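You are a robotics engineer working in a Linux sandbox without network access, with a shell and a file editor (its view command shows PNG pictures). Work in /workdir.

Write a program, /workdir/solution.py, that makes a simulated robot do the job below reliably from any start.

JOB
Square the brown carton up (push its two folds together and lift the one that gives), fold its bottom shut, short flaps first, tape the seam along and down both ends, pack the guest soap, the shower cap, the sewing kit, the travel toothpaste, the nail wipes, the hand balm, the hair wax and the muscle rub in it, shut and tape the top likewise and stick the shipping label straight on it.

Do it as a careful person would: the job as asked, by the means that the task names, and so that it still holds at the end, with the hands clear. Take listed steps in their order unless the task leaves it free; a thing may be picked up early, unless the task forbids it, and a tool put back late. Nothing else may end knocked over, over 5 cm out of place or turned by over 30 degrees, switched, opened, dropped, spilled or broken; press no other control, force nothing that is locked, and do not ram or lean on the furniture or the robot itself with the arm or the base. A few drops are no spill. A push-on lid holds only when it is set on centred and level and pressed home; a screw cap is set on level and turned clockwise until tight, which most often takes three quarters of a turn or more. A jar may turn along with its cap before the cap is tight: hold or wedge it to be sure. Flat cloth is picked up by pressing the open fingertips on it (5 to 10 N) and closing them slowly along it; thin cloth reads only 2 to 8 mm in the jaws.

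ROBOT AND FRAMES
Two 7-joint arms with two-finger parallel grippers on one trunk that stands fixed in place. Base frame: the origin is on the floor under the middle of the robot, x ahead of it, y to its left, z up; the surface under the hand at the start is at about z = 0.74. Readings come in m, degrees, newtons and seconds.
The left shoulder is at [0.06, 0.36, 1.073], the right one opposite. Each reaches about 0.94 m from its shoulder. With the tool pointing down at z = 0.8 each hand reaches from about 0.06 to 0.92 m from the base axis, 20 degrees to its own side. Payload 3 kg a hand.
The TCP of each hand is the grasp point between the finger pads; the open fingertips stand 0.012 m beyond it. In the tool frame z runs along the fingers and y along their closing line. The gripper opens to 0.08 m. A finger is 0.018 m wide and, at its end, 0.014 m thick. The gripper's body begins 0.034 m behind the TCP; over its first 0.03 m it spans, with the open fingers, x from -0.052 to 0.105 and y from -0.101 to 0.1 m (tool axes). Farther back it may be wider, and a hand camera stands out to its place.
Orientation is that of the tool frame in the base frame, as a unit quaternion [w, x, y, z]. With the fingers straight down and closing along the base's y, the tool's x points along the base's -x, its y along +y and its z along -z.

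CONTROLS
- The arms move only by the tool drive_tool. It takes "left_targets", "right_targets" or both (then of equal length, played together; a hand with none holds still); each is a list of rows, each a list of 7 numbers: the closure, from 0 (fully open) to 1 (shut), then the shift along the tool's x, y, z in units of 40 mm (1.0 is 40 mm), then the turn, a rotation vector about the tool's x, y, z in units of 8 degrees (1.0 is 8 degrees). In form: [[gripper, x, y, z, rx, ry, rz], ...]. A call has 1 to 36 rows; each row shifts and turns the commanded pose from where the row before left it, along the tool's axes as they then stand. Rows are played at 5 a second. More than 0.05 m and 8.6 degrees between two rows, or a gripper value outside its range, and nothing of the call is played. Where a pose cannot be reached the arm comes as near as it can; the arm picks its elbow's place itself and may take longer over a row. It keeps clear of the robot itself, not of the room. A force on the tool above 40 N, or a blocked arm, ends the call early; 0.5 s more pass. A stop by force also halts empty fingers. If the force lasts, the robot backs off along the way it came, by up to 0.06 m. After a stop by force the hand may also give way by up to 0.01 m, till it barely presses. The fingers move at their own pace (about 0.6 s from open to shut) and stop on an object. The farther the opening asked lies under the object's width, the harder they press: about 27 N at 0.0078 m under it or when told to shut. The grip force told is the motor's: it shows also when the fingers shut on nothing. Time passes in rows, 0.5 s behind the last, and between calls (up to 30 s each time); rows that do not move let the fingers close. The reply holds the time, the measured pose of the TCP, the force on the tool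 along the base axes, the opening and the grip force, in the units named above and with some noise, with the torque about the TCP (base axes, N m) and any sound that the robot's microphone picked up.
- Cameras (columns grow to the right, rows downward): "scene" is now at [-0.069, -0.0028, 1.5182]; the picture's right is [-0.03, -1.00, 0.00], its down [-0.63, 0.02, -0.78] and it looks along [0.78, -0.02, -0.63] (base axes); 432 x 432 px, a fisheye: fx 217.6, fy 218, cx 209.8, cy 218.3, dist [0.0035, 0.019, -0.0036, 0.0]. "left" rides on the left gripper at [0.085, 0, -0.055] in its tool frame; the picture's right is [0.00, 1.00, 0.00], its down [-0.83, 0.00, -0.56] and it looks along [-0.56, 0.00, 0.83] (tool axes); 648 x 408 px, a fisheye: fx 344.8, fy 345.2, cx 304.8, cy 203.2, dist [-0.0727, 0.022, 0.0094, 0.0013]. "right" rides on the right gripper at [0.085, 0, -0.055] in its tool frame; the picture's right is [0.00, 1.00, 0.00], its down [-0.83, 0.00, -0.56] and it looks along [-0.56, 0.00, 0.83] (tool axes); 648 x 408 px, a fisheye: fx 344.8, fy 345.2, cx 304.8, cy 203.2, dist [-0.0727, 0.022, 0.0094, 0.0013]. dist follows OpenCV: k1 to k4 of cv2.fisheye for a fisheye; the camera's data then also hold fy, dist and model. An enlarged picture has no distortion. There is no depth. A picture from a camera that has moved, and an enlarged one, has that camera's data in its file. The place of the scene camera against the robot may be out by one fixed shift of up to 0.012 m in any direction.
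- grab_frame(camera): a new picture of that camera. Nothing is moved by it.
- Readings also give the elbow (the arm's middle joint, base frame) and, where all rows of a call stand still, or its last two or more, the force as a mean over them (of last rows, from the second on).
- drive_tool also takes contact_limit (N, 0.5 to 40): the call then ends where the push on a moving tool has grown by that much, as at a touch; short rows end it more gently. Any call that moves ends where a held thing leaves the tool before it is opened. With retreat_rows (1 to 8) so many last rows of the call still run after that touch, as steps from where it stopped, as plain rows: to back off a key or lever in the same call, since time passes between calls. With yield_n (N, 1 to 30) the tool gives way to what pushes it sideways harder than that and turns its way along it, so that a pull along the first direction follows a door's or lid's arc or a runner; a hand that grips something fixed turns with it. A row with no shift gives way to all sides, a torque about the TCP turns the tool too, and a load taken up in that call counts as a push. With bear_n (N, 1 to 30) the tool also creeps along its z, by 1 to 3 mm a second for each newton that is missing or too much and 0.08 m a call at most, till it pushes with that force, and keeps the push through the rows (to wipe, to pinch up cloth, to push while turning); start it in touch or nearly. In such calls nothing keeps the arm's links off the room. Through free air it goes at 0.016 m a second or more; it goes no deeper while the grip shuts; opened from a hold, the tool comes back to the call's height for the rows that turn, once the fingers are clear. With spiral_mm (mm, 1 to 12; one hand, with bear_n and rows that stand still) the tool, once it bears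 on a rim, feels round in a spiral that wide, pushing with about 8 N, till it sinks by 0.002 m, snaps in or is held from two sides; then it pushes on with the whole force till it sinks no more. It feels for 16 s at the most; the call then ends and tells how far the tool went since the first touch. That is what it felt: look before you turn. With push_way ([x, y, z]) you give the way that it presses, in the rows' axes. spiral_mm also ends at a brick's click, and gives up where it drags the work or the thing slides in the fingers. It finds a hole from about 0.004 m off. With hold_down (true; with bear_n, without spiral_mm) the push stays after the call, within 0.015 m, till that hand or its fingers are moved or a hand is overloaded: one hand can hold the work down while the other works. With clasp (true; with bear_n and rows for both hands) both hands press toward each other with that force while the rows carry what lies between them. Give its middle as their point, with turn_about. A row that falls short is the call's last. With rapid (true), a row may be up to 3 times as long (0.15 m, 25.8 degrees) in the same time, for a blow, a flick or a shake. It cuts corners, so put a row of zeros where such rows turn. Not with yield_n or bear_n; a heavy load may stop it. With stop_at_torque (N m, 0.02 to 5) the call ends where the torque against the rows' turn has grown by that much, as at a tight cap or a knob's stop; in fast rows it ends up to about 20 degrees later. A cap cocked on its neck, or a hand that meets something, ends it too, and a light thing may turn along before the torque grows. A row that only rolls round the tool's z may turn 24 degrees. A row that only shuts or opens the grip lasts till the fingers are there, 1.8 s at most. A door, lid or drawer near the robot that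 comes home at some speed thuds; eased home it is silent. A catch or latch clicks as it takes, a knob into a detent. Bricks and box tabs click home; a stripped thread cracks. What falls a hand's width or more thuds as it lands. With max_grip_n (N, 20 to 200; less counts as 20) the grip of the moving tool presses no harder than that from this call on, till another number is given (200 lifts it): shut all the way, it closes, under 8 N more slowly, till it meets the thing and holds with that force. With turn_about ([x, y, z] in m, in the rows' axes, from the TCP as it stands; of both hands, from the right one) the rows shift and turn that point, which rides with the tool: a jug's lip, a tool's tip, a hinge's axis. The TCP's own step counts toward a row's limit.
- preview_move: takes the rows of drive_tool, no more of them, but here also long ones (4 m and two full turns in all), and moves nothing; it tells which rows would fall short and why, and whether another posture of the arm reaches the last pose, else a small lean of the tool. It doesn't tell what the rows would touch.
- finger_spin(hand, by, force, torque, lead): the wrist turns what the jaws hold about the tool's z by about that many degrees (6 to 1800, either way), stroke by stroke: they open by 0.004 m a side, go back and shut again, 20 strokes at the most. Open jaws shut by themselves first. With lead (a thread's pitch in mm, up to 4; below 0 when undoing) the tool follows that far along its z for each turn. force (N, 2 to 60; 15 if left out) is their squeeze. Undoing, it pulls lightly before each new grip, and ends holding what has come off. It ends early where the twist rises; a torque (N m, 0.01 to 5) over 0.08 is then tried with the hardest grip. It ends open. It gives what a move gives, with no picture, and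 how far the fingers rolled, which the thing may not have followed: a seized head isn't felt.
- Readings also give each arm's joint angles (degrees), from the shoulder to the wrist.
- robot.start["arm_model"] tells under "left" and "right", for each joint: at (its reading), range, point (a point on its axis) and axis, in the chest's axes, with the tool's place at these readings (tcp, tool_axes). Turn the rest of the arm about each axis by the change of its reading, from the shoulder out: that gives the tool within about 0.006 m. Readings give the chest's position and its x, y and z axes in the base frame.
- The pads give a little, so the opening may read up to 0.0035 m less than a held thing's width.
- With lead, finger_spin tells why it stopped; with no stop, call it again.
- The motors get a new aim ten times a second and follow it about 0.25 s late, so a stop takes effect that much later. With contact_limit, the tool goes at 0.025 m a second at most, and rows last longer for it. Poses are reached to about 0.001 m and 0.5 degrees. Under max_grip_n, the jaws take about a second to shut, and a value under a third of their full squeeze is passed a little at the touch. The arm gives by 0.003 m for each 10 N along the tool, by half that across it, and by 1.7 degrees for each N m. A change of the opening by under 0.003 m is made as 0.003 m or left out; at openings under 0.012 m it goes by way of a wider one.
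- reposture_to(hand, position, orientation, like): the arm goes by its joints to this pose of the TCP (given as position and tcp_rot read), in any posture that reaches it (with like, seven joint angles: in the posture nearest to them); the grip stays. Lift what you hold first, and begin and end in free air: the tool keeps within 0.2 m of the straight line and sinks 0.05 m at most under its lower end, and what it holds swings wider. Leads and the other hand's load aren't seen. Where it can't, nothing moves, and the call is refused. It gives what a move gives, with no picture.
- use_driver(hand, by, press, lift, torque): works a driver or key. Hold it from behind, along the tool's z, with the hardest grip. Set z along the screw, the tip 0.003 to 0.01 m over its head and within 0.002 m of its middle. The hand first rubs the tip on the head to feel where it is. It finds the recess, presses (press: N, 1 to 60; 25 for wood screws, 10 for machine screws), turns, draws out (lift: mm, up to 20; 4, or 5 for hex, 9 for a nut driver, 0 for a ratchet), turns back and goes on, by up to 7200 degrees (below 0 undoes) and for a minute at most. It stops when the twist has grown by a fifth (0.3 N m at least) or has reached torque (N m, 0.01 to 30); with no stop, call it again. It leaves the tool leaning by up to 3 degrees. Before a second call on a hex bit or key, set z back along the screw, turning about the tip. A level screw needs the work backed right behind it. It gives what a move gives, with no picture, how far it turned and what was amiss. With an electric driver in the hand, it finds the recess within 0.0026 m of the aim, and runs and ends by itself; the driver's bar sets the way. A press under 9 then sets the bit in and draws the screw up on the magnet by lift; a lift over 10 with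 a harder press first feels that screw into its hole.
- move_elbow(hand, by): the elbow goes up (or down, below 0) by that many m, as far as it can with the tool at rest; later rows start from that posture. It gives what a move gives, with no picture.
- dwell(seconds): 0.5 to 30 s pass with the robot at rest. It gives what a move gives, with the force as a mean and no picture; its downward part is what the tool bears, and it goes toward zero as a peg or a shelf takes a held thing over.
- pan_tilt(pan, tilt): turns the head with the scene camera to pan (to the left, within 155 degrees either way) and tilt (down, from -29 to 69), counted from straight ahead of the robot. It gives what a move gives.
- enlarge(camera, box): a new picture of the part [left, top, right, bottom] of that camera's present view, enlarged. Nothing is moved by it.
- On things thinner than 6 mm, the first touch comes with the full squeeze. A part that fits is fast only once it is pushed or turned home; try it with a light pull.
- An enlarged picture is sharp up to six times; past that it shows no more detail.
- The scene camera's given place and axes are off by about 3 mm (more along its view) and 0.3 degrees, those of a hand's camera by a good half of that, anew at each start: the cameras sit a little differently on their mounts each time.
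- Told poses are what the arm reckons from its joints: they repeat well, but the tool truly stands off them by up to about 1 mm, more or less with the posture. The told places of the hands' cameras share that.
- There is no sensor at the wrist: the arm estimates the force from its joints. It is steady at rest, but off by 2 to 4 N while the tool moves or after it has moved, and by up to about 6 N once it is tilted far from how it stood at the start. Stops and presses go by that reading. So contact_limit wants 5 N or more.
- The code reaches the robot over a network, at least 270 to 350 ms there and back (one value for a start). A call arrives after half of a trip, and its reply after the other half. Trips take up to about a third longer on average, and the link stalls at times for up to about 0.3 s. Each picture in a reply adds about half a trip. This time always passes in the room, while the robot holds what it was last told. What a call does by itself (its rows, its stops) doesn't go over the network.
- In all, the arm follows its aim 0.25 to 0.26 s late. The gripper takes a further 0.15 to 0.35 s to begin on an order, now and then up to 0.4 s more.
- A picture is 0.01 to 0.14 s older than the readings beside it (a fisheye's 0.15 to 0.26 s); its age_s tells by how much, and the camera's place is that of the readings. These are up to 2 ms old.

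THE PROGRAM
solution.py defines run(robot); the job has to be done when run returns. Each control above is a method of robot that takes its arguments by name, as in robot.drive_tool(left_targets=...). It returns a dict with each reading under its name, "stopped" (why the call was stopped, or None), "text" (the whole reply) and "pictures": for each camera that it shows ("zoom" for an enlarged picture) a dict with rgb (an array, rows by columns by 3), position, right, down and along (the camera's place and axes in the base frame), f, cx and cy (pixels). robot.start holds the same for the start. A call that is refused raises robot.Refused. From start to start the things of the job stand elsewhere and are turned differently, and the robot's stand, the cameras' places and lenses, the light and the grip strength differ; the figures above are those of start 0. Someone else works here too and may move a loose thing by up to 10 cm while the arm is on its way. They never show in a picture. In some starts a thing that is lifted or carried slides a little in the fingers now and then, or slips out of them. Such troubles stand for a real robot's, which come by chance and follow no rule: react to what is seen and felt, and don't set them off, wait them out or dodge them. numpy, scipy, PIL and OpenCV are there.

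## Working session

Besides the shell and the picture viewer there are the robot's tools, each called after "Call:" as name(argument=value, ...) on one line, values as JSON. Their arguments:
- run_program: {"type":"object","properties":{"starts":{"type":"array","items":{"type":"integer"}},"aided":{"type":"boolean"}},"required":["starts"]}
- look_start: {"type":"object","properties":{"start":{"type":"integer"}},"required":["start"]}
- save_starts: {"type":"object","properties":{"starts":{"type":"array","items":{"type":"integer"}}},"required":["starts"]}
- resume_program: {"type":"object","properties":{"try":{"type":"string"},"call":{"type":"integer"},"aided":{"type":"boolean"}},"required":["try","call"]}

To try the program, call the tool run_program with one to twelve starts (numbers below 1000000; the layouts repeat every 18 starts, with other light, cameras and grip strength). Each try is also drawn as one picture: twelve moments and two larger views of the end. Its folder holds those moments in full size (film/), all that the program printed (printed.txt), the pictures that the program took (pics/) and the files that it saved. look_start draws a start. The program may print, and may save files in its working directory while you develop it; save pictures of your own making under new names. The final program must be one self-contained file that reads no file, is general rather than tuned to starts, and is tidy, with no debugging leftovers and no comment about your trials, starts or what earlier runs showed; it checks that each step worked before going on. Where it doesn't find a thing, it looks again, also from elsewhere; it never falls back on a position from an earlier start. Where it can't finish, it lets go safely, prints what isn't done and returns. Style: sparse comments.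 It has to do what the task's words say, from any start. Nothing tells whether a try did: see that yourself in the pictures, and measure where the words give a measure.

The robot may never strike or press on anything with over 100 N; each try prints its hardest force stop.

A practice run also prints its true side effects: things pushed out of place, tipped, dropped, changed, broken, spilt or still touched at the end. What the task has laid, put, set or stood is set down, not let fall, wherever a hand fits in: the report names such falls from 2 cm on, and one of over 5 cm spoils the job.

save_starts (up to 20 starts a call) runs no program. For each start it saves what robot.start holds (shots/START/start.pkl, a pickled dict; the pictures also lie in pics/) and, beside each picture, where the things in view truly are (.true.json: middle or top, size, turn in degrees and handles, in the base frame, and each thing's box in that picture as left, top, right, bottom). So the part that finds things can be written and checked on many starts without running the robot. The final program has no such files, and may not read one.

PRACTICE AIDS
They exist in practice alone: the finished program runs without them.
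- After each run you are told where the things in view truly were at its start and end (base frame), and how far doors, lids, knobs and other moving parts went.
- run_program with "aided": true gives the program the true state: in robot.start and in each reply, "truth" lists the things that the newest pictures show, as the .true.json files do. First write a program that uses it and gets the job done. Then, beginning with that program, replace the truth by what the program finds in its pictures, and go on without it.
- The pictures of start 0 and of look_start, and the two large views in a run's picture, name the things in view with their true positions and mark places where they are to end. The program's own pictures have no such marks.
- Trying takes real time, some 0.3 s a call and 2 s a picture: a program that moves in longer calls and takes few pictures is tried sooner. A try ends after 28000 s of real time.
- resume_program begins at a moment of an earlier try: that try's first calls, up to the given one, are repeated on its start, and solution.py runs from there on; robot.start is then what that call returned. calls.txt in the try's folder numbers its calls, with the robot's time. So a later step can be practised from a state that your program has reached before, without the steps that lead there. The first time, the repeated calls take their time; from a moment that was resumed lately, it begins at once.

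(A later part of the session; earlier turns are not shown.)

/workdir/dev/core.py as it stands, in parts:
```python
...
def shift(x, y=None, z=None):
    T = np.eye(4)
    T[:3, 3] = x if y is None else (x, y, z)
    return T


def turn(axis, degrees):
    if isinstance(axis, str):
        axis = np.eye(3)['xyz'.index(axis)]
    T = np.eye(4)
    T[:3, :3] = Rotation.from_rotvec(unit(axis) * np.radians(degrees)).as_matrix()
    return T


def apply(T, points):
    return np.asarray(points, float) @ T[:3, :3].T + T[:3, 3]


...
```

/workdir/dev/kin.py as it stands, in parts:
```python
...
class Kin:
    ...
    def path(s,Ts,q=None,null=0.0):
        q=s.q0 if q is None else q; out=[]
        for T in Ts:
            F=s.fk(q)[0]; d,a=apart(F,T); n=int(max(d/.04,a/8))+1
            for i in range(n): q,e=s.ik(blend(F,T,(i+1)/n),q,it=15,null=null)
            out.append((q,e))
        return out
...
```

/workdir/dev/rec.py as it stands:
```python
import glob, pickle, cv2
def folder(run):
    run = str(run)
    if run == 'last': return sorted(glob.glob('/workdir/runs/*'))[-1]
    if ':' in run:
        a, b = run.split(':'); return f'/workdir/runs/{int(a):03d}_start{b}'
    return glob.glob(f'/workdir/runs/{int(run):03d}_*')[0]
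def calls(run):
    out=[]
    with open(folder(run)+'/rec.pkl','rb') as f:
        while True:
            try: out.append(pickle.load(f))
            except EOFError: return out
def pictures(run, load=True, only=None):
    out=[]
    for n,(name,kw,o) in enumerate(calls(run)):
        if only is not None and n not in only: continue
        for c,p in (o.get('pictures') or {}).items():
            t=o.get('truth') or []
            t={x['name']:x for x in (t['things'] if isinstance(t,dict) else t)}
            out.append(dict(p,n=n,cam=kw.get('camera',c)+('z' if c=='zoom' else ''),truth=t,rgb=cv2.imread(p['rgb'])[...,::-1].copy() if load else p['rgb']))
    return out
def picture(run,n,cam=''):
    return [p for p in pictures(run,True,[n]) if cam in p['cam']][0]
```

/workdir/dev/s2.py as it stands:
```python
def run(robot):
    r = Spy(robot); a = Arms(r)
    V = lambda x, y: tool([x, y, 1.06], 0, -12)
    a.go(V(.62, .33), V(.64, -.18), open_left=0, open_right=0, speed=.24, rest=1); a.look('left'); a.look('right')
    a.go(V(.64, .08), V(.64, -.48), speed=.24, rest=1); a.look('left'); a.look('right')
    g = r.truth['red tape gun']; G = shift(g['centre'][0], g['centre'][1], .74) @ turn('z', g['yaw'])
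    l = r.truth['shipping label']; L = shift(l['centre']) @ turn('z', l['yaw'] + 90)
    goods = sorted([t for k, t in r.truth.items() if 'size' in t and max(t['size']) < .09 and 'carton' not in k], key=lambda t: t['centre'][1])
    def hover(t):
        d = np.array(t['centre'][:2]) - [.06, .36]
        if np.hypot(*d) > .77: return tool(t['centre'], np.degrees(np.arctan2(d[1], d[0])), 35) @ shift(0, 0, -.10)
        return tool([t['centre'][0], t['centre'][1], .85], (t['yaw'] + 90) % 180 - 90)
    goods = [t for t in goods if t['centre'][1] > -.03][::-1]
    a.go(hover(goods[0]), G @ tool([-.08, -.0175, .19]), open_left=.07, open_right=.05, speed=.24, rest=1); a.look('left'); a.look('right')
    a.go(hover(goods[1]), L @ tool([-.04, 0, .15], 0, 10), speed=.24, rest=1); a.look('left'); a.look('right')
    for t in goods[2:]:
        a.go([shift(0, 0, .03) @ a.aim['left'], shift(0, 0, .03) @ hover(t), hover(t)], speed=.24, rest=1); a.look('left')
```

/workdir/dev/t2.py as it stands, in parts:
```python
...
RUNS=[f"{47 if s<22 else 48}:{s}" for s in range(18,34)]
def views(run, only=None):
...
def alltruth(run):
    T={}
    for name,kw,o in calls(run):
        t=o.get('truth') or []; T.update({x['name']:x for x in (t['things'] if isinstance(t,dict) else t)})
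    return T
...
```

View /tmp/a.png

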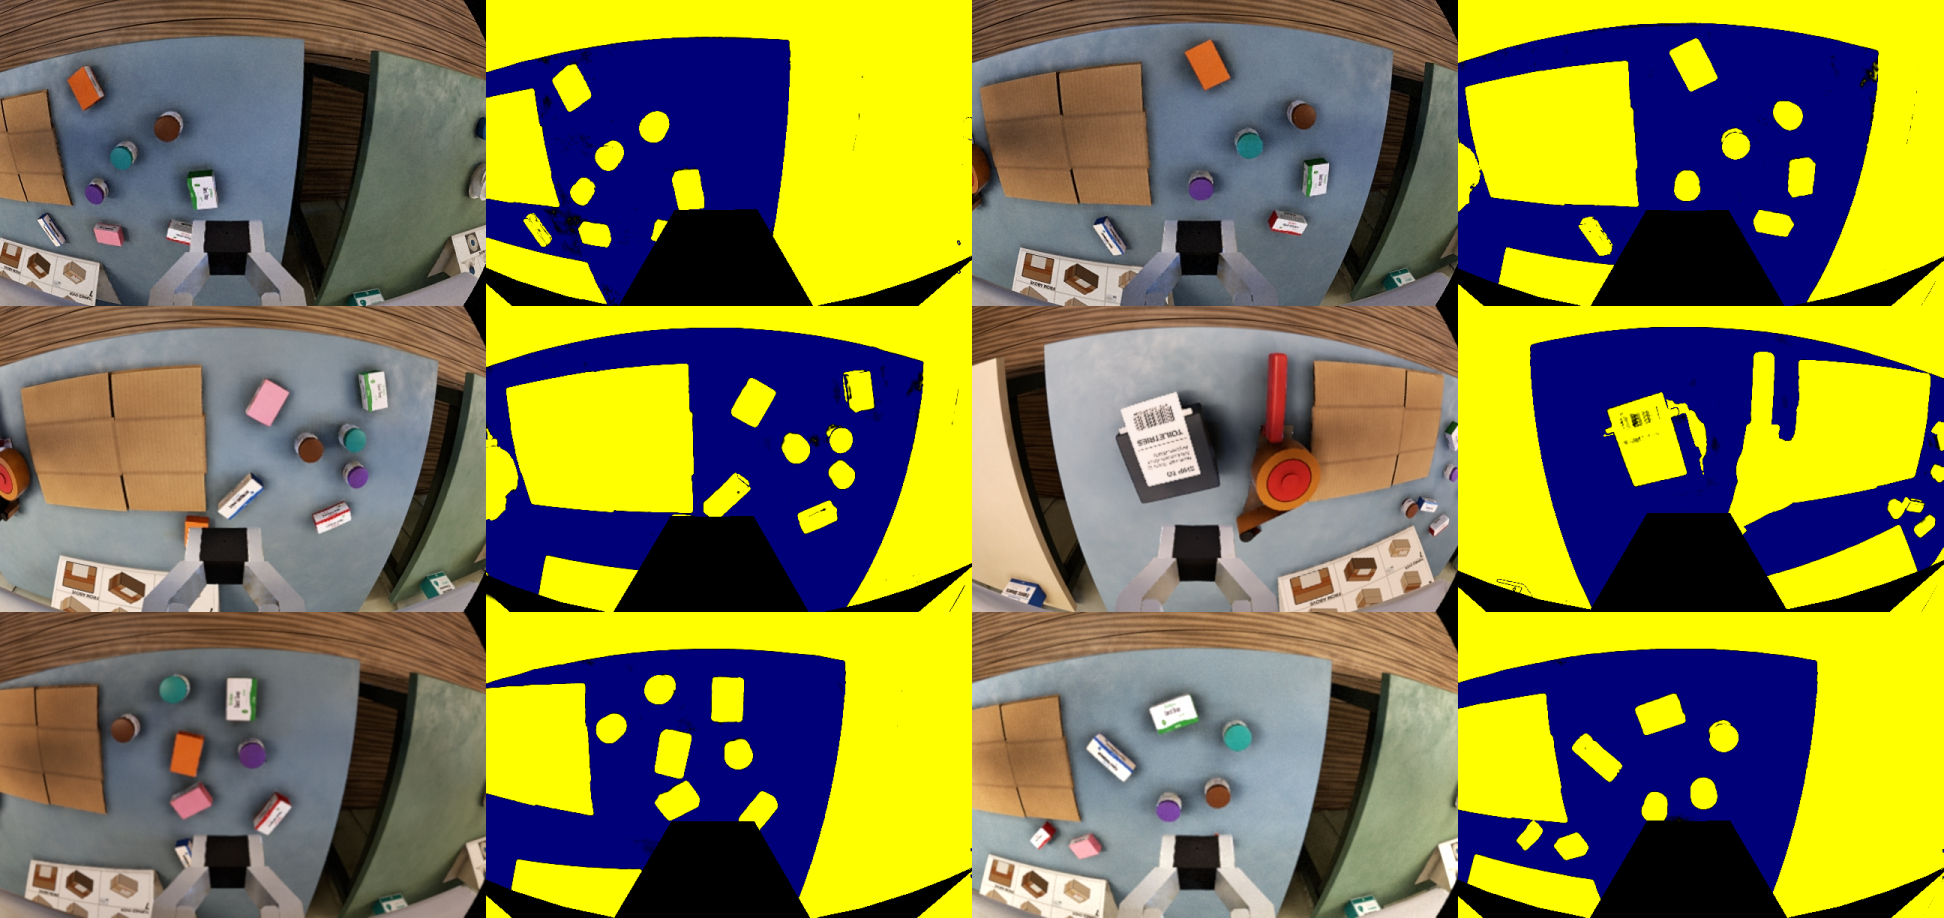

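```bash
cd /workdir/dev; cat > see.py <<'E'
TABLE = 0.74


def block(x, y, z):
    """Corners of a box, given by its two bounds along each axis."""
    return np.array([[a, b, c] for a in x for b in y for c in z], float)


def drum(x, y, radius, z):
    angles = np.linspace(0, 2 * np.pi, 16, endpoint=False)
    return np.array([[x + radius * np.cos(a), y + radius * np.sin(a), c] for a in angles for c in z])


def flat(x, y, yaw, z=TABLE):
    return shift(x, y, z) @ turn('z', yaw)


class View:
    """A hand camera's picture, freed of its distortion, its colours measured against the bare table's."""
    FOCAL, WIDTH, HEIGHT = 320., 900, 520

    def __init__(self, pic, pose, opening):
        self.position = np.array(pic['position'])
        self.axes = np.array([pic['right'], pic['down'], pic['along']])
        x, y = np.meshgrid((np.arange(self.WIDTH) - self.WIDTH / 2) / self.FOCAL,
                           (np.arange(self.HEIGHT) - self.HEIGHT / 2) / self.FOCAL)
        r = np.hypot(x, y) + 1e-9
        t = np.arctan(r)
        s = t * np.polyval([*pic['dist'][::-1], 1], t ** 2) / r
        u, v = np.float32(pic['cx'] + pic['f'] * x * s), np.float32(pic['cy'] + pic['fy'] * y * s)
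        self.rgb = cv2.remap(pic['rgb'], u, v, cv2.INTER_LINEAR)
        fingers = [np.array([[x, side * (opening / 2 + y), z] for x in (-.01, .01) for y, z in
                             ((-.002, .013), (.015, .013), (-.002, -.01), (.029, -.034), (.006, -.034))])
                   for side in (-1, 1)]
        own = self.mask([apply(pose, p) for p in fingers + [block((0, .022), (-.1, .1), [-.034])]])
        self.seen = (u > 0) & (v > 0) & (u < pic['rgb'].shape[1] - 1) & (v < pic['rgb'].shape[0] - 1) & ~own
        self.weight = np.float32(self.seen * np.cos(t) ** 3)
        self.measure_colours()

    def measure_colours(self):
        g = np.log(cv2.GaussianBlur(np.float32(self.rgb), (0, 0), .7) + 12)
        tones = np.dstack([g[..., 0] - g[..., 2], 1.5 * g[..., 1] - .75 * (g[..., 0] + g[..., 2]), g.mean(2)])
        blue = self.seen & (tones[..., 0] < -.08) & (abs(tones[..., 1]) < .18) & (tones[..., 2] > 3.9)
        base = np.median(tones[blue], 0) if blue.any() else np.float32([-.2, 0, 4.8])

        def smooth(layer):
            small = cv2.resize(layer, None, fx=1 / 6, fy=1 / 6, interpolation=cv2.INTER_AREA)
            return cv2.resize(cv2.GaussianBlur(small, (0, 0), 4), (self.WIDTH, self.HEIGHT))

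        off = tones - base
        for tolerance in (.14, .08):
            bare = self.seen & (np.hypot(off[..., 0], off[..., 1]) < tolerance) & (abs(off[..., 2] + .2) < .6)
            bare = cv2.erode(np.float32(bare), np.ones((5, 5)))
            off = tones - (smooth(tones * bare[..., None]) + .002 * base) / (smooth(bare)[..., None] + .002)
        warm, green, self.light = off.transpose(2, 0, 1)
        odd = np.hypot(warm, green) + np.interp(self.light, (-2, -.8, -.7, 0, 1), (1, -.1, -.1, 0, .3))
        self.thing = cv2.morphologyEx(np.float32(np.clip(odd / .06 - 2, -1, 1)), cv2.MORPH_CLOSE, np.ones((3, 3)))
        self.hue = np.degrees(np.arctan2(green, warm - .22))
        self.strength = np.hypot(green, warm - .22)

    def project(self, points):
        d = (points - self.position) @ self.axes.T
        return d[..., :2] / np.maximum(d[..., 2:], .01) * self.FOCAL + (self.WIDTH / 2, self.HEIGHT / 2)

    def mask(self, parts):
        out = np.zeros((self.HEIGHT, self.WIDTH), np.uint8)
        for part in parts:
            cv2.fillConvexPoly(out, cv2.convexHull(np.int32(self.project(part) * 8)), 1, shift=3)
        return out.view(bool)

    def sample(self, layer, points):
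        uv = np.float32(self.project(points))
        return cv2.remap(np.float32(layer * self.seen), uv[..., 0], uv[..., 1], cv2.INTER_LINEAR)
E
cat > t4.py <<'E'
from t2 import *
import collections,time
H=collections.defaultdict(list)
for run in RUNS[::2]:
    T=alltruth(run); t0=time.time(); V=views(run,(2,3,5,6)); print(time.time()-t0)
    for v in V:
        for k,t in T.items():
            if 'size' in t and max(t['size'])<.09 and 'carton' not in k:
                s=np.array(t['size'])/2-.003; P=apply(flat(*t['centre'][:2],t['yaw']),block((-s[0],s[0]),(-s[1],s[1]),(.004,2*s[2])) if s[0]>.02 else drum(0,0,.017,(.03,.035)))
            elif k=='brown carton': P=apply(flat(*t['centre'][:2],t['yaw']+90),block((-.11,.11),(-.24,.1),(.01,)))
            elif k=='red tape gun':
                P=apply(flat(*t['centre'][:2],t['yaw']),block((-.15,-.04),(-.025,-.01),(.02,.04)))
                m=v.mask([apply(flat(*t['centre'][:2],t['yaw']),drum(.034,.009,.051,[.053]))])&~v.mask([apply(flat(*t['centre'][:2],t['yaw']),drum(.034,.009,.041,[.053]))])&v.seen
                H['roll'].append(np.c_[v.hue[m],v.strength[m],v.light[m]])
            else: continue
            m=v.mask([P])&v.seen
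            H[k].append(np.c_[v.hue[m],v.strength[m],v.light[m]])
        m=(v.thing<-.5)&v.seen; H['table'].append(np.c_[v.hue[m],v.strength[m],v.light[m]][::20])
np.set_printoptions(precision=2,suppress=True,linewidth=200)
im=np.full((700,700,3),255,np.uint8); rng=np.random.default_rng(0)
cols={'guest soap':(0,160,0),'shower cap':(200,120,255),'sewing kit':(0,140,255),'travel toothpaste':(255,0,0),'nail wipes':(0,0,255),'hand balm':(200,0,140),'hair wax':(20,60,100),'muscle rub':(160,160,0),'brown carton':(90,190,210),'red tape gun':(0,0,120),'roll':(0,0,0),'table':(128,128,128)}
for k,L in H.items():
    a=np.vstack(L); b=a[a[:,1]>.35]
    if len(b): print(k.ljust(18),round(len(b)/len(a),2),np.percentile(b[:,0],[10,50,90]),np.percentile(b[:,1],[10,50,90]),np.percentile(b[:,2],[10,50,90]))
    for h,s,l in a[rng.choice(len(a),1500)]: cv2.circle(im,(int(350+170*s*np.cos(np.radians(h))),int(350-170*s*np.sin(np.radians(h)))),1,cols[k],-1)
cv2.imwrite('/tmp/a.png',im)
E
python3 t4.py
```

```text
0.26962733268737793
0.24620437622070312
0.21604681015014648
0.22175931930541992
0.20224332809448242
0.22037291526794434
0.22078990936279297
0.22867345809936523
brown carton       1.0 [2.82 5.56 9.43] [0.58 0.64 0.7 ] [-0.3  -0.12  0.04]
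guest soap         0.2 [83.24 89.22 94.04] [0.44 0.84 1.28] [-1.35 -0.29  0.12]
shower cap         0.7 [-64.   -57.43 -53.26] [0.39 0.47 0.71] [-0.14  0.37  0.43]
sewing kit         0.88 [-0.78  5.28 12.09] [1.08 1.5  1.67] [-0.26 -0.12  0.02]
travel toothpaste  0.19 [-174.46 -167.98 -157.02] [0.4  0.65 1.25] [-1.13 -0.15  0.19]
nail wipes         0.19 [-45.21 -39.4  -36.39] [0.44 1.18 2.1 ] [-1.46 -0.53  0.14]
hand balm          0.94 [-112.88 -107.43 -105.09] [0.51 0.89 1.04] [-0.34 -0.17  0.13]
hair wax           0.94 [-11.31  -5.56  -1.89] [0.58 0.96 1.18] [-0.85 -0.68 -0.41]
muscle rub         0.97 [140.88 142.8  145.83] [0.62 1.2  1.4 ] [-0.32 -0.17  0.1 ]
roll               1.0 [ 3.21 11.77 15.58] [1.   1.3  1.64] [-0.46 -0.18  0.01]
red tape gun       0.99 [-38.73 -34.71 -31.16] [0.83 1.5  1.91] [-1.41 -0.5  -0.11]
table              0.0 [-178.08 -173.9   179.01] [0.35 0.36 0.38] [-0.77 -0.63 -0.41]
```

View /tmp/a.png

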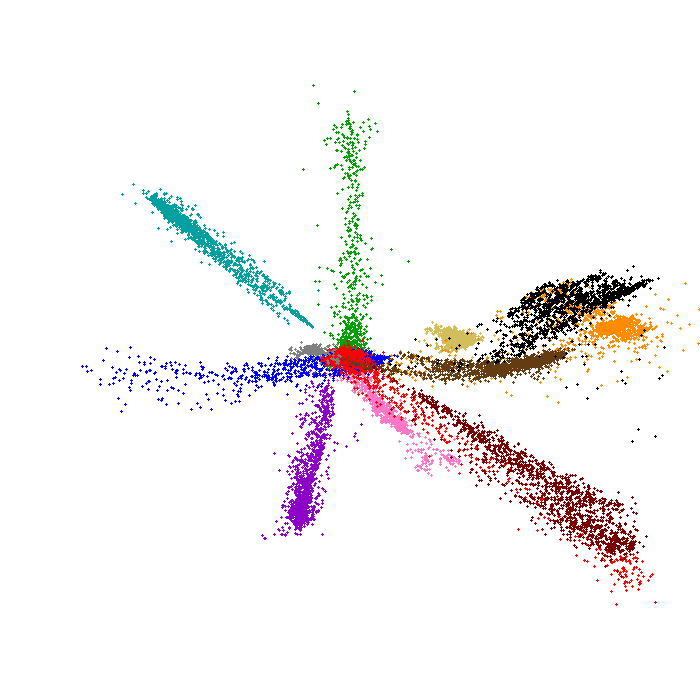

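```bash
mkdir -p /workdir/src; cd /workdir/src; cat > a_base.py <<'E'
"""Squares a flat carton up, tapes its bottom, packs it, tapes its top and labels it."""
from dataclasses import dataclass

import cv2
import numpy as np
from scipy.spatial.transform import Rotation

SIDE = {'left': 1, 'right': -1}
TABLE = 0.74
TIP, HALF_FINGER = 0.012, 0.009

LONG, WIDE, CARD, FLAP = 0.22, 0.15, 0.0035, 0.075
LONG_CREASE, SHORT_CREASE = 0.051, 0.047  # above the carton's middle
TOP, END, FLANK = 0.0528, LONG / 2 + CARD, WIDE / 2 + CARD
TALL = LONG_CREASE + FLAP
LABEL_HEIGHT, LABEL_LONG, LABEL_WIDE = 0.075, 0.114, 0.076

# name: size, hue, least strength of colour
GOODS = {
    'guest soap': ((.062, .042, .026), 89, .4),
    'shower cap': ((.060, .040, .024), -58, .3),
    'sewing kit': ((.064, .042, .022), 5, 1.1),
    'travel toothpaste': ((.084, .028, .026), -168, .5),
    'nail wipes': ((.070, .030, .030), -38, .7),
    'hand balm': ((.040, .040, .036), -107, .4),
    'hair wax': ((.040, .040, .036), -8, .5),
    'muscle rub': ((.040, .040, .036), 143, .5),
}
CARD_HUE, TAPE_HUE, GUN_HUE = 5, 11, -35


class Trouble(Exception):
    pass


# ---------------------------------------------------------------- geometry

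def shift(x, y=None, z=None):
    T = np.eye(4)
    T[:3, 3] = x if y is None else (x, y, z)
    return T


def turn(axis, degrees):
    T = np.eye(4)
    i, j = {'x': (1, 2), 'y': (2, 0), 'z': (0, 1)}[axis]
    T[i, i] = T[j, j] = cos(degrees)
    T[j, i], T[i, j] = sin(degrees), -sin(degrees)
    return T


def sin(degrees):
    return np.sin(np.radians(degrees))


def cos(degrees):
    return np.cos(np.radians(degrees))


def wrap(degrees, period=360):
    return (degrees + period / 2) % period - period / 2


def flat(x, y, yaw, z=TABLE):
    return shift(x, y, z) @ turn('z', yaw)


def yaw_of(T):
    return np.degrees(np.arctan2(T[1, 0], T[0, 0]))


def apply(T, points):
    return np.asarray(points, float) @ T[:3, :3].T + T[:3, 3]


def inverse(T):
    return np.linalg.inv(T)


def rotvec(T):
    return Rotation.from_matrix(T[:3, :3]).as_rotvec()


def apart(A, B):
    D = inverse(A) @ B
    return np.linalg.norm(D[:3, 3]), np.degrees(np.linalg.norm(rotvec(D)))


def blend(A, B, share):
    T = shift(A[:3, 3] + (B[:3, 3] - A[:3, 3]) * share)
    T[:3, :3] = A[:3, :3] @ Rotation.from_rotvec(rotvec(inverse(A) @ B) * share).as_matrix()
    return T


def raised(T, by):
    return shift(0, 0, by) @ T


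def tool(point, heading=0., lean=0., roll=0.):
    """Fingers down, then leant so that they point along `heading`. Unless rolled, the camera is behind them."""
    return shift(point) @ turn('z', heading) @ turn('y', 180 - lean) @ turn('z', roll)


def block(xs, ys, zs):
    return np.array([[x, y, z] for x in xs for y in ys for z in zs], float)


def drum(x, y, radius, zs):
    return np.array([[x + radius * cos(a), y + radius * sin(a), z] for a in range(0, 360, 20) for z in zs])


def placed(T, parts):
    return [apply(T, part) for part in parts]
E
cat > b_shapes.py <<'E'


# ---------------------------------------------------------------- shapes, each a list of convex parts

GUN_RED = [block((-.153, -.023), (-.027, -.008), (.016, .044)), drum(.034, .009, .037, [.053])]
GUN = GUN_RED + [drum(.034, .009, .054, (0, .058)), block((-.03, .154), (-.063, -.01), (0, .055))]
LABEL = [block((-LABEL_LONG / 2, LABEL_LONG / 2), (-LABEL_WIDE / 2, LABEL_WIDE / 2), [LABEL_HEIGHT])]
FEEDER = LABEL + [block((-.03, .08), (-.058, .058), (0, LABEL_HEIGHT))]


def tube_shape(angle):
    """The carton on its side, from flat (0) to square (90), about the middle of the wall that it lies on."""
    low = [(y, z) for y in (LONG / 2 + .001, -LONG / 2 - .001) for z in (.001, .009)]
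    high = [(y - WIDE * cos(angle), z + WIDE * sin(angle)) for y, z in low]
    return [np.array([[x, y, z] for x in (-TALL, TALL) for y, z in low + high])]


def carton_shape(height, flaps):
    """The upright carton about its middle; the flaps (near, far, left, right) count inward from upright."""
    parts = [block((-END, END), (-FLANK, FLANK), (-height, LONG_CREASE))]
    for heading, angle in zip((180, 0, 90, -90), flaps):
        out, half, crease = (LONG / 2, WIDE / 2, SHORT_CREASE) if heading % 180 == 0 else (WIDE / 2, LONG / 2, LONG_CREASE)
        hinge = turn('z', heading) @ shift(out + CARD / 2, 0, crease) @ turn('y', -angle)
        parts.append(apply(hinge, block((-CARD / 2, CARD / 2), (-half, half), (0, FLAP))))
    return parts


def hand_points(opening):
    across = np.linspace(-.101, .101, 15)
    fingers = [[x, side * (opening / 2 + y), z] for side in (-1, 1) for x in (-.009, 0, .009)
               for y, z in ((0, TIP), (.007, TIP), (.014, TIP), (.014, -.004), (.02, -.018), (.025, -.03))]
    return np.vstack([fingers, block((-.02, 0, .02), across, [-.034]), block((-.03, .03), across, (-.06, -.1)),
                      block([-.052], (-.016, 0, .016), (-.04, -.06, -.082)),
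                      block((.073, .09, .107), (-.014, 0, .014), (-.045, -.08)), drum(0, 0, .046, (-.11, -.15, -.2))])


@dataclass(eq=False)
class Good:
    name: str
    size: tuple
    round: bool
    pose: np.ndarray

    def shape(self, pose=None):
        a, b, height = self.size
        part = drum(0, 0, a / 2, (0, height)) if self.round else block((-a / 2, a / 2), (-b / 2, b / 2), (0, height))
        return [apply(self.pose if pose is None else pose, part)]
E
cat > c_see.py <<'E'


# ---------------------------------------------------------------- pictures

def fill(image, corners, value=1):
    cv2.fillConvexPoly(image, cv2.convexHull(np.int32(corners * 8)), value, shift=3)


def disc(width):
    return cv2.getStructuringElement(cv2.MORPH_ELLIPSE, (width, width))


class View:
    """A hand camera's picture, freed of its distortion, its colours measured against the bare table's."""
    FOCAL, WIDTH, HEIGHT = 320., 900, 520

    def __init__(self, picture, pose, opening):
        self.position = np.array(picture['position'])
        self.axes = np.array([picture['right'], picture['down'], picture['along']])
        x, y = np.meshgrid((np.arange(self.WIDTH) - self.WIDTH / 2) / self.FOCAL,
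                           (np.arange(self.HEIGHT) - self.HEIGHT / 2) / self.FOCAL)
        radius = np.hypot(x, y) + 1e-9
        angle = np.arctan(radius)
        scale = angle * np.polyval([*picture['dist'][::-1], 1], angle ** 2) / radius
        u = np.float32(picture['cx'] + picture['f'] * x * scale)
        v = np.float32(picture['cy'] + picture['fy'] * y * scale)
        rows, columns = picture['rgb'].shape[:2]
        own = [np.array([[x, side * (opening / 2 + y), z] for x in (-.01, .01) for y, z in
                         ((-.002, .013), (.015, .013), (-.002, -.01), (.029, -.034), (.006, -.034))])
               for side in (-1, 1)] + [block((0, .022), (-.1, .1), [-.034])]
        self.seen = (u > 0) & (v > 0) & (u < columns - 1) & (v < rows - 1) & ~self.mask(placed(pose, own))
        self.weight = np.float32(self.seen * np.cos(angle) ** 3)
        self.measure_colours(cv2.remap(picture['rgb'], u, v, cv2.INTER_LINEAR))

    def measure_colours(self, rgb):
        g = np.log(cv2.GaussianBlur(np.float32(rgb), (0, 0), .7) + 12)
        tones = np.dstack([g[..., 0] - g[..., 2], 1.5 * g[..., 1] - .75 * (g[..., 0] + g[..., 2]), g.mean(2)])
        blue = self.seen & (tones[..., 0] < -.08) & (abs(tones[..., 1]) < .18) & (tones[..., 2] > 3.9)
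        table = np.median(tones[blue], 0) if blue.any() else np.float32([-.2, 0, 4.8])

        def smooth(layer):
            small = cv2.resize(layer, None, fx=1 / 6, fy=1 / 6, interpolation=cv2.INTER_AREA)
            return cv2.resize(cv2.GaussianBlur(small, (0, 0), 4), (self.WIDTH, self.HEIGHT))

        off = tones - table
        for tolerance in (.14, .08):
            bare = self.seen & (np.hypot(off[..., 0], off[..., 1]) < tolerance) & (abs(off[..., 2] + .2) < .6)
            bare = cv2.erode(np.float32(bare), disc(5))
            off = tones - (smooth(tones * bare[..., None]) + .002 * table) / (smooth(bare)[..., None] + .002)
        warm, green, self.light = off.transpose(2, 0, 1)
        odd = np.hypot(warm, green) + np.interp(self.light, (-2, -.8, -.7, 0, 1), (1, -.1, -.1, 0, .3))
        self.thing = cv2.morphologyEx(np.float32(np.clip(odd / .06 - 2, -1, 1)), cv2.MORPH_CLOSE, disc(3))
        self.hue = np.degrees(np.arctan2(green, warm - .22))
        self.strength = np.hypot(green, warm - .22)

    def coloured(self, hue, strength, tolerance=10):
        return (abs(wrap(self.hue - hue)) < tolerance) & (self.strength > strength)

    def white(self):
        pale = np.uint8((self.thing > 0) & (self.strength < .3) & (self.light > -.05))
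        return cv2.morphologyEx(pale, cv2.MORPH_CLOSE, disc(15)) > 0

    def project(self, points):
        d = (points - self.position) @ self.axes.T
        return d[..., :2] / np.maximum(d[..., 2:], .01) * self.FOCAL + (self.WIDTH / 2, self.HEIGHT / 2)

    def mask(self, parts):
        out = np.zeros((self.HEIGHT, self.WIDTH), np.uint8)
        for part in parts:
            fill(out, self.project(part))
        return out.view(bool)

    def sample(self, layer, points):
        uv = np.float32(self.project(points))
        return cv2.remap(np.float32(layer * self.seen), uv[..., 0], uv[..., 1], cv2.INTER_LINEAR)


class Evidence:
    """For each pixel of some views, from -1 to 1, whether it shows the thing that is looked for."""

    def __init__(self, views, layer):
        self.views = views
        self.layers = [np.float32(layer(view) * view.weight) for view in views]

    def covered(self, parts):
        total = 0.
        for view, layer in zip(self.views, self.layers):
            outlines = [view.project(part) for part in parts]
            corners = np.vstack(outlines)
            low, high = (np.int32(np.clip(c, 0, (view.WIDTH, view.HEIGHT))) for c in (corners.min(0), corners.max(0) + 2))
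            if (high > low).all():
                mask = np.zeros((high - low)[::-1], np.uint8)
                for outline in outlines:
                    fill(mask, outline - low)
                total += cv2.mean(layer[low[1]:high[1], low[0]:high[0]], mask)[0] * cv2.countNonZero(mask)
        return total

    def agreement(self, parts):
        masks = [view.mask(parts) for view in self.views]
        area = sum(view.weight[mask].sum() for view, mask in zip(self.views, masks))
        return sum(layer[mask].sum() for layer, mask in zip(self.layers, masks)) / (area + 20)

    def fit(self, shape, starts, steps, halvings=5):
        """The numbers, from the best of the starts on, for which the shape covers the most evidence."""
        best = np.array(max(starts, key=lambda p: self.covered(shape(*p))), float)
        score = self.covered(shape(*best))
        for level in range(halvings + 1):
            for _ in range(15):
                before = best
                for step in np.diag(steps) / 2 ** level:
                    for trial in (best + step, best - step):
                        if (value := self.covered(shape(*trial))) > score:
                            best, score = trial, value
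                            break
                if best is before:
                    break
                while (value := self.covered(shape(*(trial := 2 * best - before)))) > score:
                    before, best, score = best, trial, value
        return best

    def locate(self, parts, x, y, yaws, step=.008):
        """Where a rigid thing stands on the table, and how well the pictures bear that out."""
        pose = flat(*self.fit(lambda *p: placed(flat(*p), parts), [(x, y, yaw) for yaw in yaws], (step, step, 6)))
        return pose, self.agreement(placed(pose, parts))


class Plan:
    """A grid over the table, seen from above."""
    CELL, CORNER, SIZE = .0025, np.array([.35, -.9]), (320, 640)
    POINTS = np.dstack([*(np.indices(SIZE) * CELL + CORNER[:, None, None]), np.full(SIZE, TABLE)])

    @classmethod
    def of(cls, views, layer, height=0.):
        return np.array([view.sample(layer(view), cls.POINTS + (0, 0, height)) for view in views])

    @classmethod
    def peak(cls, grid, width):
        smooth = cv2.GaussianBlur(np.float32(grid), (0, 0), width / cls.CELL / 3)
        return (*cls.POINTS[np.unravel_index(smooth.argmax(), cls.SIZE)][:2], smooth.max())

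    @classmethod
    def heights(cls, parts):
        grid = np.zeros(cls.SIZE, np.float32)
        for part in sorted(parts, key=lambda p: p[:, 2].max()):
            fill(grid, (part[:, 1::-1] - cls.CORNER[::-1]) / cls.CELL, float(part[:, 2].max() - TABLE))
        return grid

    @classmethod
    def at(cls, grid, points):
        index = np.clip(np.rint((points[..., :2] - cls.CORNER) / cls.CELL), 0, np.array(cls.SIZE) - 1).astype(int)
        return grid[index[..., 0], index[..., 1]]

    @classmethod
    def depth(cls, region):
        return cv2.distanceTransform(np.uint8(region), cv2.DIST_L2, 5) * cls.CELL

    @classmethod
    def grown(cls, grid, by):
        return cv2.dilate(np.float32(grid), disc(2 * round(by / cls.CELL) + 1))
E
cat > d_find.py <<'E'


# ---------------------------------------------------------------- finding things

def find_table(views):
    bare = cv2.erode(np.uint8((Plan.of(views, lambda v: v.thing) < -.5).any(0)), disc(5))
    _, labels, stats, _ = cv2.connectedComponentsWithStats(bare)
    if len(stats) < 2:
        raise Trouble('the table is not in view')
    large = np.flatnonzero(stats[1:, cv2.CC_STAT_AREA] > .15 * stats[1:, cv2.CC_STAT_AREA].max()) + 1
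    table = np.zeros(Plan.SIZE, np.uint8)
    fill(table, cv2.boxPoints(cv2.minAreaRect(cv2.findNonZero(np.uint8(np.isin(labels, large))))))
    return cv2.dilate(table, disc(5)) > 0


def over(view, region):
    """The pixels whose rays meet the table's plane within a region of the plan."""
    x, y = np.meshgrid(np.arange(view.WIDTH) - view.WIDTH / 2, np.arange(view.HEIGHT) - view.HEIGHT / 2)
    rays = np.dstack([x, y, np.full(x.shape, view.FOCAL)]) @ view.axes
    reach = (TABLE - view.position[2]) / np.minimum(rays[..., 2:], -1e-3)
    return Plan.at(region, view.position + rays * reach) > 0


def card_evidence(views, table, others):
    def layer(view):
        card = view.coloured(CARD_HUE, .3, 16)
        return np.where(card, over(view, table) & ~view.mask(others), np.minimum(view.thing, -.2))
    return Evidence(views, layer)


def find_gun(views, table):
    def red(view):
        return view.coloured(GUN_HUE, .6, 16)
    x, y, _ = Plan.peak(Plan.of(views, red, .053).sum(0) * table, .07)
    starts = [(*apply(flat(x, y, yaw), (-.034, -.009, 0))[:2], yaw) for yaw in range(-180, 180, 10)]
    evidence = Evidence(views, lambda v: 2. * red(v) - 1)
    pose = flat(*evidence.fit(lambda *p: placed(flat(*p), GUN_RED), starts, (.004, .004, 3)))
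    return pose if evidence.agreement(placed(pose, GUN_RED)) > .5 else None


def find_label(views, table):
    white = Plan.of(views, View.white, LABEL_HEIGHT).max(0)
    dark = Plan.of(views, lambda v: v.light < -.45, LABEL_HEIGHT).max(0)
    beside = cv2.GaussianBlur(np.float32(dark), (0, 0), 14)
    x, y, _ = Plan.peak(cv2.erode(white, disc(13)) * beside * table * (Plan.POINTS[..., 1] < 0), .08)
    pose, fit = Evidence(views, lambda v: 2. * v.white() - 1).locate(LABEL, x, y, range(-75, 90, 15))
    return flat(*pose[:2, 3], wrap(yaw_of(pose), 180)) if fit > .6 else None


def find_tube(views, table, others):
    """The pose of the carton that lies on its side, and the angle between its walls."""
    evidence = card_evidence(views, table, others)
    x, y, _ = Plan.peak(Plan.of(views, lambda v: v.coloured(CARD_HUE, .3, 16)).sum(0) * table, .25)
    starts = [(x, y + WIDE / 2 * cos(angle), yaw, angle) for yaw in range(-30, 31, 10) for angle in (1, 30, 55, 80)]

    def shape(x, y, yaw, angle):
        return placed(flat(x, y, yaw), tube_shape(max(angle, 0)))
    *pose, angle = best = evidence.fit(shape, starts, (.02, .02, 6, 8), 6)
    return (flat(*pose), max(angle, 0)) if evidence.agreement(shape(*best)) > .45 else None


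def good_evidence(views, table, others):
    return Evidence(views, lambda v: np.where(over(v, table) & ~v.mask(others), v.thing, np.minimum(v.thing, 0)))


def find_goods(views, table, others, names):
    """Each good by its colour among the small things on the table, then its place by its outline."""
    solid = Plan.of(views, lambda v: v.thing * ~v.mask(others), .018)
    solid = np.uint8((solid.min(0) > -.3) & (solid.max(0) > .3) & table)
    small = (solid > 0) & (Plan.grown(cv2.morphologyEx(solid, cv2.MORPH_OPEN, disc(31)), .005) == 0)
    small = cv2.morphologyEx(np.uint8(small), cv2.MORPH_OPEN, disc(5))
    goods = []
    for name in names:
        size, hue, strength = GOODS[name]
        tinted = Plan.of(views, lambda v: v.coloured(hue, strength, 8) & ~v.mask(others), size[2] - .006)
        x, y, amount = Plan.peak(tinted.sum(0) * small, .05)
        if amount > .02:
            x, y, _ = Plan.peak(small * (np.linalg.norm(Plan.POINTS[..., :2] - (x, y), axis=2) < .04), .05)
            goods.append(Good(name, size, size[0] == size[1], flat(x, y, 0)))
    rough = {good: [apply(good.pose, drum(0, 0, .012, (0, .02)))] for good in goods}
    for _ in range(2):
        for good in goods:
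            evidence = good_evidence(views, table, others + [p for g in goods if g is not good for p in rough[g]])
            good.pose, good.fit = evidence.locate(good.shape(np.eye(4)), *good.pose[:2, 3], range(0, 180, 15))
            rough[good] = good.shape()
    return goods
E
cd ../dev; cat > t2.py <<'E'
import sys, glob, time; sys.path.insert(0,'/workdir/dev')
from rec import *
for f in sorted(glob.glob('/workdir/src/[a-y]_*.py')): exec(compile(open(f).read(),f,'exec'))
np.set_printoptions(precision=4,suppress=True,linewidth=200)
RUNS=[f"{47 if s<22 else 48}:{s}" for s in range(18,34)]
def views(run, only=None):
    C=calls(run); out=[]; last=None
    for n,(name,kw,o) in enumerate(C):
        if 'left_position' in o: last=o
        if name=='grab_frame' and kw['camera']!='scene' and (only is None or n in only):
            h=kw['camera']; p=dict(o['pictures'][h]); p['rgb']=cv2.imread(p['rgb'])[...,::-1].copy()
            w,x,y,z=last[h+'_tcp_rot']; T=shift(last[h+'_position']); T[:3,:3]=Rotation.from_quat([x,y,z,w]).as_matrix()
            v=View(p,T,last[h+'_width']); v.n=n; v.hand=h; v.T=T; v.pic=p; out.append(v)
            t=o.get('truth') or []; v.truth={x['name']:x for x in (t['things'] if isinstance(t,dict) else t)}
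    return out
def alltruth(run):
    T={}
    for name,kw,o in calls(run):
        t=o.get('truth') or []; T.update({x['name']:x for x in (t['things'] if isinstance(t,dict) else t)})
    return T
def err(P,t,dy=0,per=360):
    if P is None or t is None: return 'none'
    return f"({(P[0,3]-t['centre'][0])*1e3:5.1f} {(P[1,3]-t['centre'][1])*1e3:5.1f} {wrap(yaw_of(P)-t['yaw']-dy,per):5.1f})"
E
cat > t5.py <<'E'
from t2 import *
for run in RUNS:
    T=alltruth(run); V=views(run,(2,3,5,6)); t0=time.time()
    table=find_table(V); gun=find_gun(V,table); lab=find_label(V,table)
    others=placed(gun,GUN)+(placed(lab,FEEDER) if lab is not None else [])
    tube,ang=find_tube(V,table,others); t1=time.time()
    goods=find_goods(V,table,others+placed(tube,tube_shape(ang)),GOODS)
    P=Plan.POINTS[table]
    print(run,'table',P[:,0].min().round(3),P[:,1].max().round(3),P[:,1].min().round(3),'gun',err(gun,T.get('red tape gun')),'lab',err(lab,T['shipping label'],90),'flat',err(tube,T.get('brown carton'),90),round(ang,1),round(t1-t0,1),round(time.time()-t1,1))
    print('   ',' '.join(g.name[-4:]+err(g.pose,T[g.name],0,.01 if g.round else 180).replace('  ',' ')+f'{g.fit:.1f}' for g in goods))
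E
python3 t5.py
```

```text
47:18 table 0.518 0.497 -0.802 gun ( -2.0   0.9   0.1) lab none flat ( -2.8  -0.3   0.0) 0 0.4 2.0
    soap( 0.5 -0.3 -1.1)0.8  cap( -1.5  0.5  1.4)0.9  kit( 0.8  0.2  0.6)0.9 aste( 3.0 -0.5  0.2)0.9 ipes( -1.3 -1.7 -1.0)0.9 balm( -0.5  0.0 -0.0)0.9  wax( 1.5 -0.5  0.0)0.9  rub( 0.2  0.3 -0.0)0.7
47:19 table 0.52 0.46 -0.855 gun (  0.5  -0.2  -0.2) lab none flat ( -2.1   0.3   0.5) 2.0 0.4 1.7
    soap( -0.5 -0.5  0.5)0.9  cap( -1.8  1.0  0.4)0.9  kit( 2.0  1.5 -1.9)0.9 aste( 0.0  2.5  1.0)0.8 ipes( 0.5  0.2  1.1)0.9 balm( -1.5 -1.0 -0.0)0.8  wax( -1.5 -1.3 -0.0)0.9  rub( -1.5 -0.5  0.0)0.8
47:20 table 0.52 0.548 -0.762 gun (  0.7  -2.5  -0.5) lab none flat ( -1.9  -1.0   0.5) 0.5 0.4 1.7
    soap( -0.5  0.0 -2.0)0.9  cap( -2.0 -1.8  0.8)1.0  kit(-25.5 495.7 -40.0)-0.3 aste( 0.0  1.0 -0.2)0.9 ipes(-146.5 -600.0 73.5)0.2 balm( 0.3  0.0 -0.0)0.9  wax( -0.0 -1.0 -0.0)0.0  rub( -0.3 -1.2  0.0)0.8
47:21 table 0.52 0.553 -0.755 gun (  0.9  -1.4  -0.5) lab (189.3 526.5  30.0) flat ( -0.4  -0.0  -0.3) 0 0.4 1.6
    soap( 1.5  2.0 -1.1)0.9  cap( 2.0 -0.0  2.0)1.0  kit( 0.2  1.5  0.4)1.0 aste( 1.5  2.5  1.5)0.9 ipes( -0.5  1.0 -0.4)1.0 balm( 1.5  3.2  0.0)0.9  wax( 1.3  1.8 -0.0)0.9  rub( 2.0  3.0  0.0)0.8
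48:22 table 0.522 0.56 -0.758 gun (  4.8  -0.6  -0.2) lab none flat (  0.7  -1.3   0.1) 2.0 0.4 1.7
    soap( 1.5 -1.0 -0.5)0.9  cap( 1.0 -0.5  0.5)1.0  kit( 0.0  0.0  2.8)1.0 aste( 2.5  0.0 -1.2)0.9 ipes( -0.5 -1.5  0.6)1.0 balm( 1.2 -0.7 -0.0)0.7  wax( 1.5 -1.0 -0.0)0.9  rub( 1.0 -0.5 -0.0)0.8
48:23 table 0.52 0.55 -0.753 gun (  1.9   0.1  -0.0) lab none flat ( -2.2  -0.6   0.8) 1.5 0.4 1.8
    soap( -1.5  0.5 -0.2)1.0  cap( -1.5  1.5  2.4)1.0  kit( -0.2  0.3 -0.3)0.9 aste( -1.0  0.8 -2.0)1.0 ipes( -0.7  0.5 -0.2)1.0 balm( 0.0  0.5  0.0)0.9  wax(-21.3 -59.2 -0.0)0.9  rub( 1.2  2.3 -0.0)0.8
48:24 table 0.518 0.553 -0.75 gun ( -0.5   1.6  -0.1) lab none flat ( -3.1   0.3   0.5) 0 0.4 1.7
    soap( -2.5  1.0  0.5)1.0  cap( -5.2  0.5 -2.9)1.0  kit( -3.2  0.3  0.1)1.0 aste( -2.5  2.5  0.5)0.9 ipes( -4.0  0.7  0.1)1.0 balm( -3.0  1.5  0.0)0.8  wax( -2.0  1.0 -0.0)0.9  rub( -1.5  1.0  0.0)0.7
48:25 table 0.518 0.548 -0.755 gun ( -0.8   0.6   0.2) lab none flat ( -2.5  -2.5   0.2) 0 0.4 1.7
    soap( 0.5 -1.5 -1.2)0.9  cap( -2.0 -1.5 -2.2)1.0  kit( 0.2  0.0  2.6)1.0 aste( 0.0 -2.0  0.5)0.9 ipes( -1.0 -0.5  1.5)1.0 balm( 0.2 -2.0 -0.0)0.9  wax( 0.3 -2.0 -0.0)0.9  rub( 1.0 -1.0 -0.0)0.8
48:26 table 0.52 0.6 -0.702 gun (  2.2  -0.3   0.2) lab none flat ( -1.2  -0.0   0.2) 0 0.4 1.8
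    soap( -0.2  1.0  0.0)1.0  cap( -1.0  1.5 -2.4)0.9  kit( -2.0 -0.0  0.1)1.0 aste( -1.0  2.5  1.5)0.8 ipes( -3.2  0.0  0.5)1.0 balm( 0.0  1.0  0.0)0.8  wax( -0.5  1.0 -0.0)0.8  rub( -0.8  1.3  0.0)0.9
48:27 table 0.568 0.497 -0.802 gun (  3.0  -1.0  -0.6) lab none flat ( -0.1  -3.3   0.6) 0 0.4 1.9
    soap( -0.5 -4.0 -0.4)1.0  cap( -2.0 -3.5  2.2)1.0  kit( 0.8 -4.2 -0.1)1.0 aste( 0.5 -4.0  0.0)0.7 ipes( -2.0 -5.3  0.5)1.0 balm( 0.2 -3.0  0.0)0.8  wax( 0.5 -3.3  0.0)0.9  rub( 0.3 -4.3  0.0)0.8
48:28 table 0.52 0.445 -0.855 gun (  0.9  -1.4  -0.4) lab none flat ( -0.9  -3.1   0.4) 0 0.4 1.8
    soap( -1.0 -3.5  0.3)0.9  cap( 0.0 -5.0  3.2)1.0  kit( -0.5 -1.0  0.2)1.0 aste( -1.0 -3.2 -0.5)0.9 ipes( 0.0 -4.0  0.5)1.0 balm( 0.0 -2.5 -0.0)0.8  wax( -0.8 -2.5  0.0)0.9  rub( -0.2 -2.2 -0.0)0.8
48:29 table 0.568 0.598 -0.705 gun none lab none flat (  0.4  -2.2   0.5) 0.4 0.4 1.9
    soap( 0.8 -0.5  0.2)0.9  cap( -0.5 -1.0  0.0)0.9  kit( 1.8 -2.0  0.2)0.9 aste( 2.0 -0.5 -1.5)0.8 ipes( 1.5  0.3 -0.6)0.8 balm( 1.0  0.0  0.0)0.8  wax( 0.5 -1.2  0.0)0.9  rub( 6.0  2.0  0.0)0.6
48:30 table 0.52 0.505 -0.798 gun (  3.2   1.0  -0.6) lab none flat ( -1.3  -1.4   1.2) 0.5 0.5 1.9
    soap( -2.0 -0.7 -0.2)0.9  cap( 0.2 -0.0  2.6)0.9  kit( 3.5  1.0 -3.2)0.8 aste( -1.8 -0.3 -0.1)0.9 ipes( -1.5 -2.2 -0.7)1.0 balm( -2.0 -1.0 -0.0)0.8  wax( -1.5 -1.0 -0.0)0.8  rub( -1.8 -0.2  0.0)0.8
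48:31 table 0.522 0.55 -0.75 gun (  2.0   0.4   0.1) lab none flat (  0.2  -0.9  -0.2) 0 0.4 1.8
    soap( -0.0 -1.0  0.4)0.9  cap( 0.5 -1.0 -1.9)1.0  kit( 2.5  0.5 -0.2)0.9 aste( 1.3  0.3  0.1)0.9 ipes( -2.5 -4.0  0.8)0.9 balm( 1.2 -0.5 -0.0)0.8  wax( 0.2 -1.0  0.0)0.9  rub( 1.0 -0.2 -0.0)0.9
48:32 table 0.518 0.553 -0.758 gun ( -1.0  -3.9  -1.0) lab none flat ( -2.3  -1.9  -0.4) 0 0.4 1.8
    soap( -2.0  1.0 -0.4)0.9  cap( -2.2  1.0 -0.2)1.0  kit( -3.0  1.5  0.5)0.9 aste( 1.0 -0.5  1.1)0.8 ipes(-264.0 -608.5 -80.8)0.2 balm( -1.2  0.8  0.0)0.9  wax( 0.0 -1.0  0.0)0.9  rub( -0.5  1.3 -0.0)0.9
48:33 table 0.518 0.507 -0.798 gun ( -1.5   2.0   0.1) lab (182.5 547.0  12.0) flat ( -4.7  -1.3   0.3) 0 0.4 1.9
    soap( -3.5 -1.0  0.9)0.8  cap( -4.5  0.0 -0.3)1.0  kit( -7.0  0.5 -0.2)0.9 aste( -3.0 -0.0  1.5)0.9 ipes( -4.2 -1.3  0.2)0.9 balm( -2.2  0.0 -0.0)0.8  wax( -3.2 -0.8  0.0)0.8  rub( -3.0 -0.2  0.0)0.8
```

```bash
cd /workdir/dev; cat > t6.py <<'E'
from t2 import *
ims=[]
for run in ('47:20','48:23','48:32'):
    T=alltruth(run); V=views(run,(2,3,5,6))
    table=find_table(V); gun=find_gun(V,table); others=placed(gun,GUN); tube,ang=find_tube(V,table,others); others+=placed(tube,tube_shape(ang))
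    solid = Plan.of(V, lambda v: v.thing * ~v.mask(others), .018)
    s = np.uint8((solid.min(0) > -.3) & (solid.max(0) > .3) & table)
    small = (s > 0) & (Plan.grown(cv2.morphologyEx(s, cv2.MORPH_OPEN, disc(31)), .005) == 0)
    white = Plan.of(V, View.white, LABEL_HEIGHT).max(0)
    dark = Plan.of(V, lambda v: v.light < -.45, LABEL_HEIGHT).max(0)
    a=np.dstack([s*255,small*255,table*90]); b=np.dstack([white*255,white*255,dark*160])
    ims.append(np.hstack([np.uint8(a)[::-1,::-1],np.uint8(b)[::-1,::-1]]))
cv2.imwrite('/tmp/a.png',np.vstack(ims))
E
python3 t6.py
```

```text
(no output)
```

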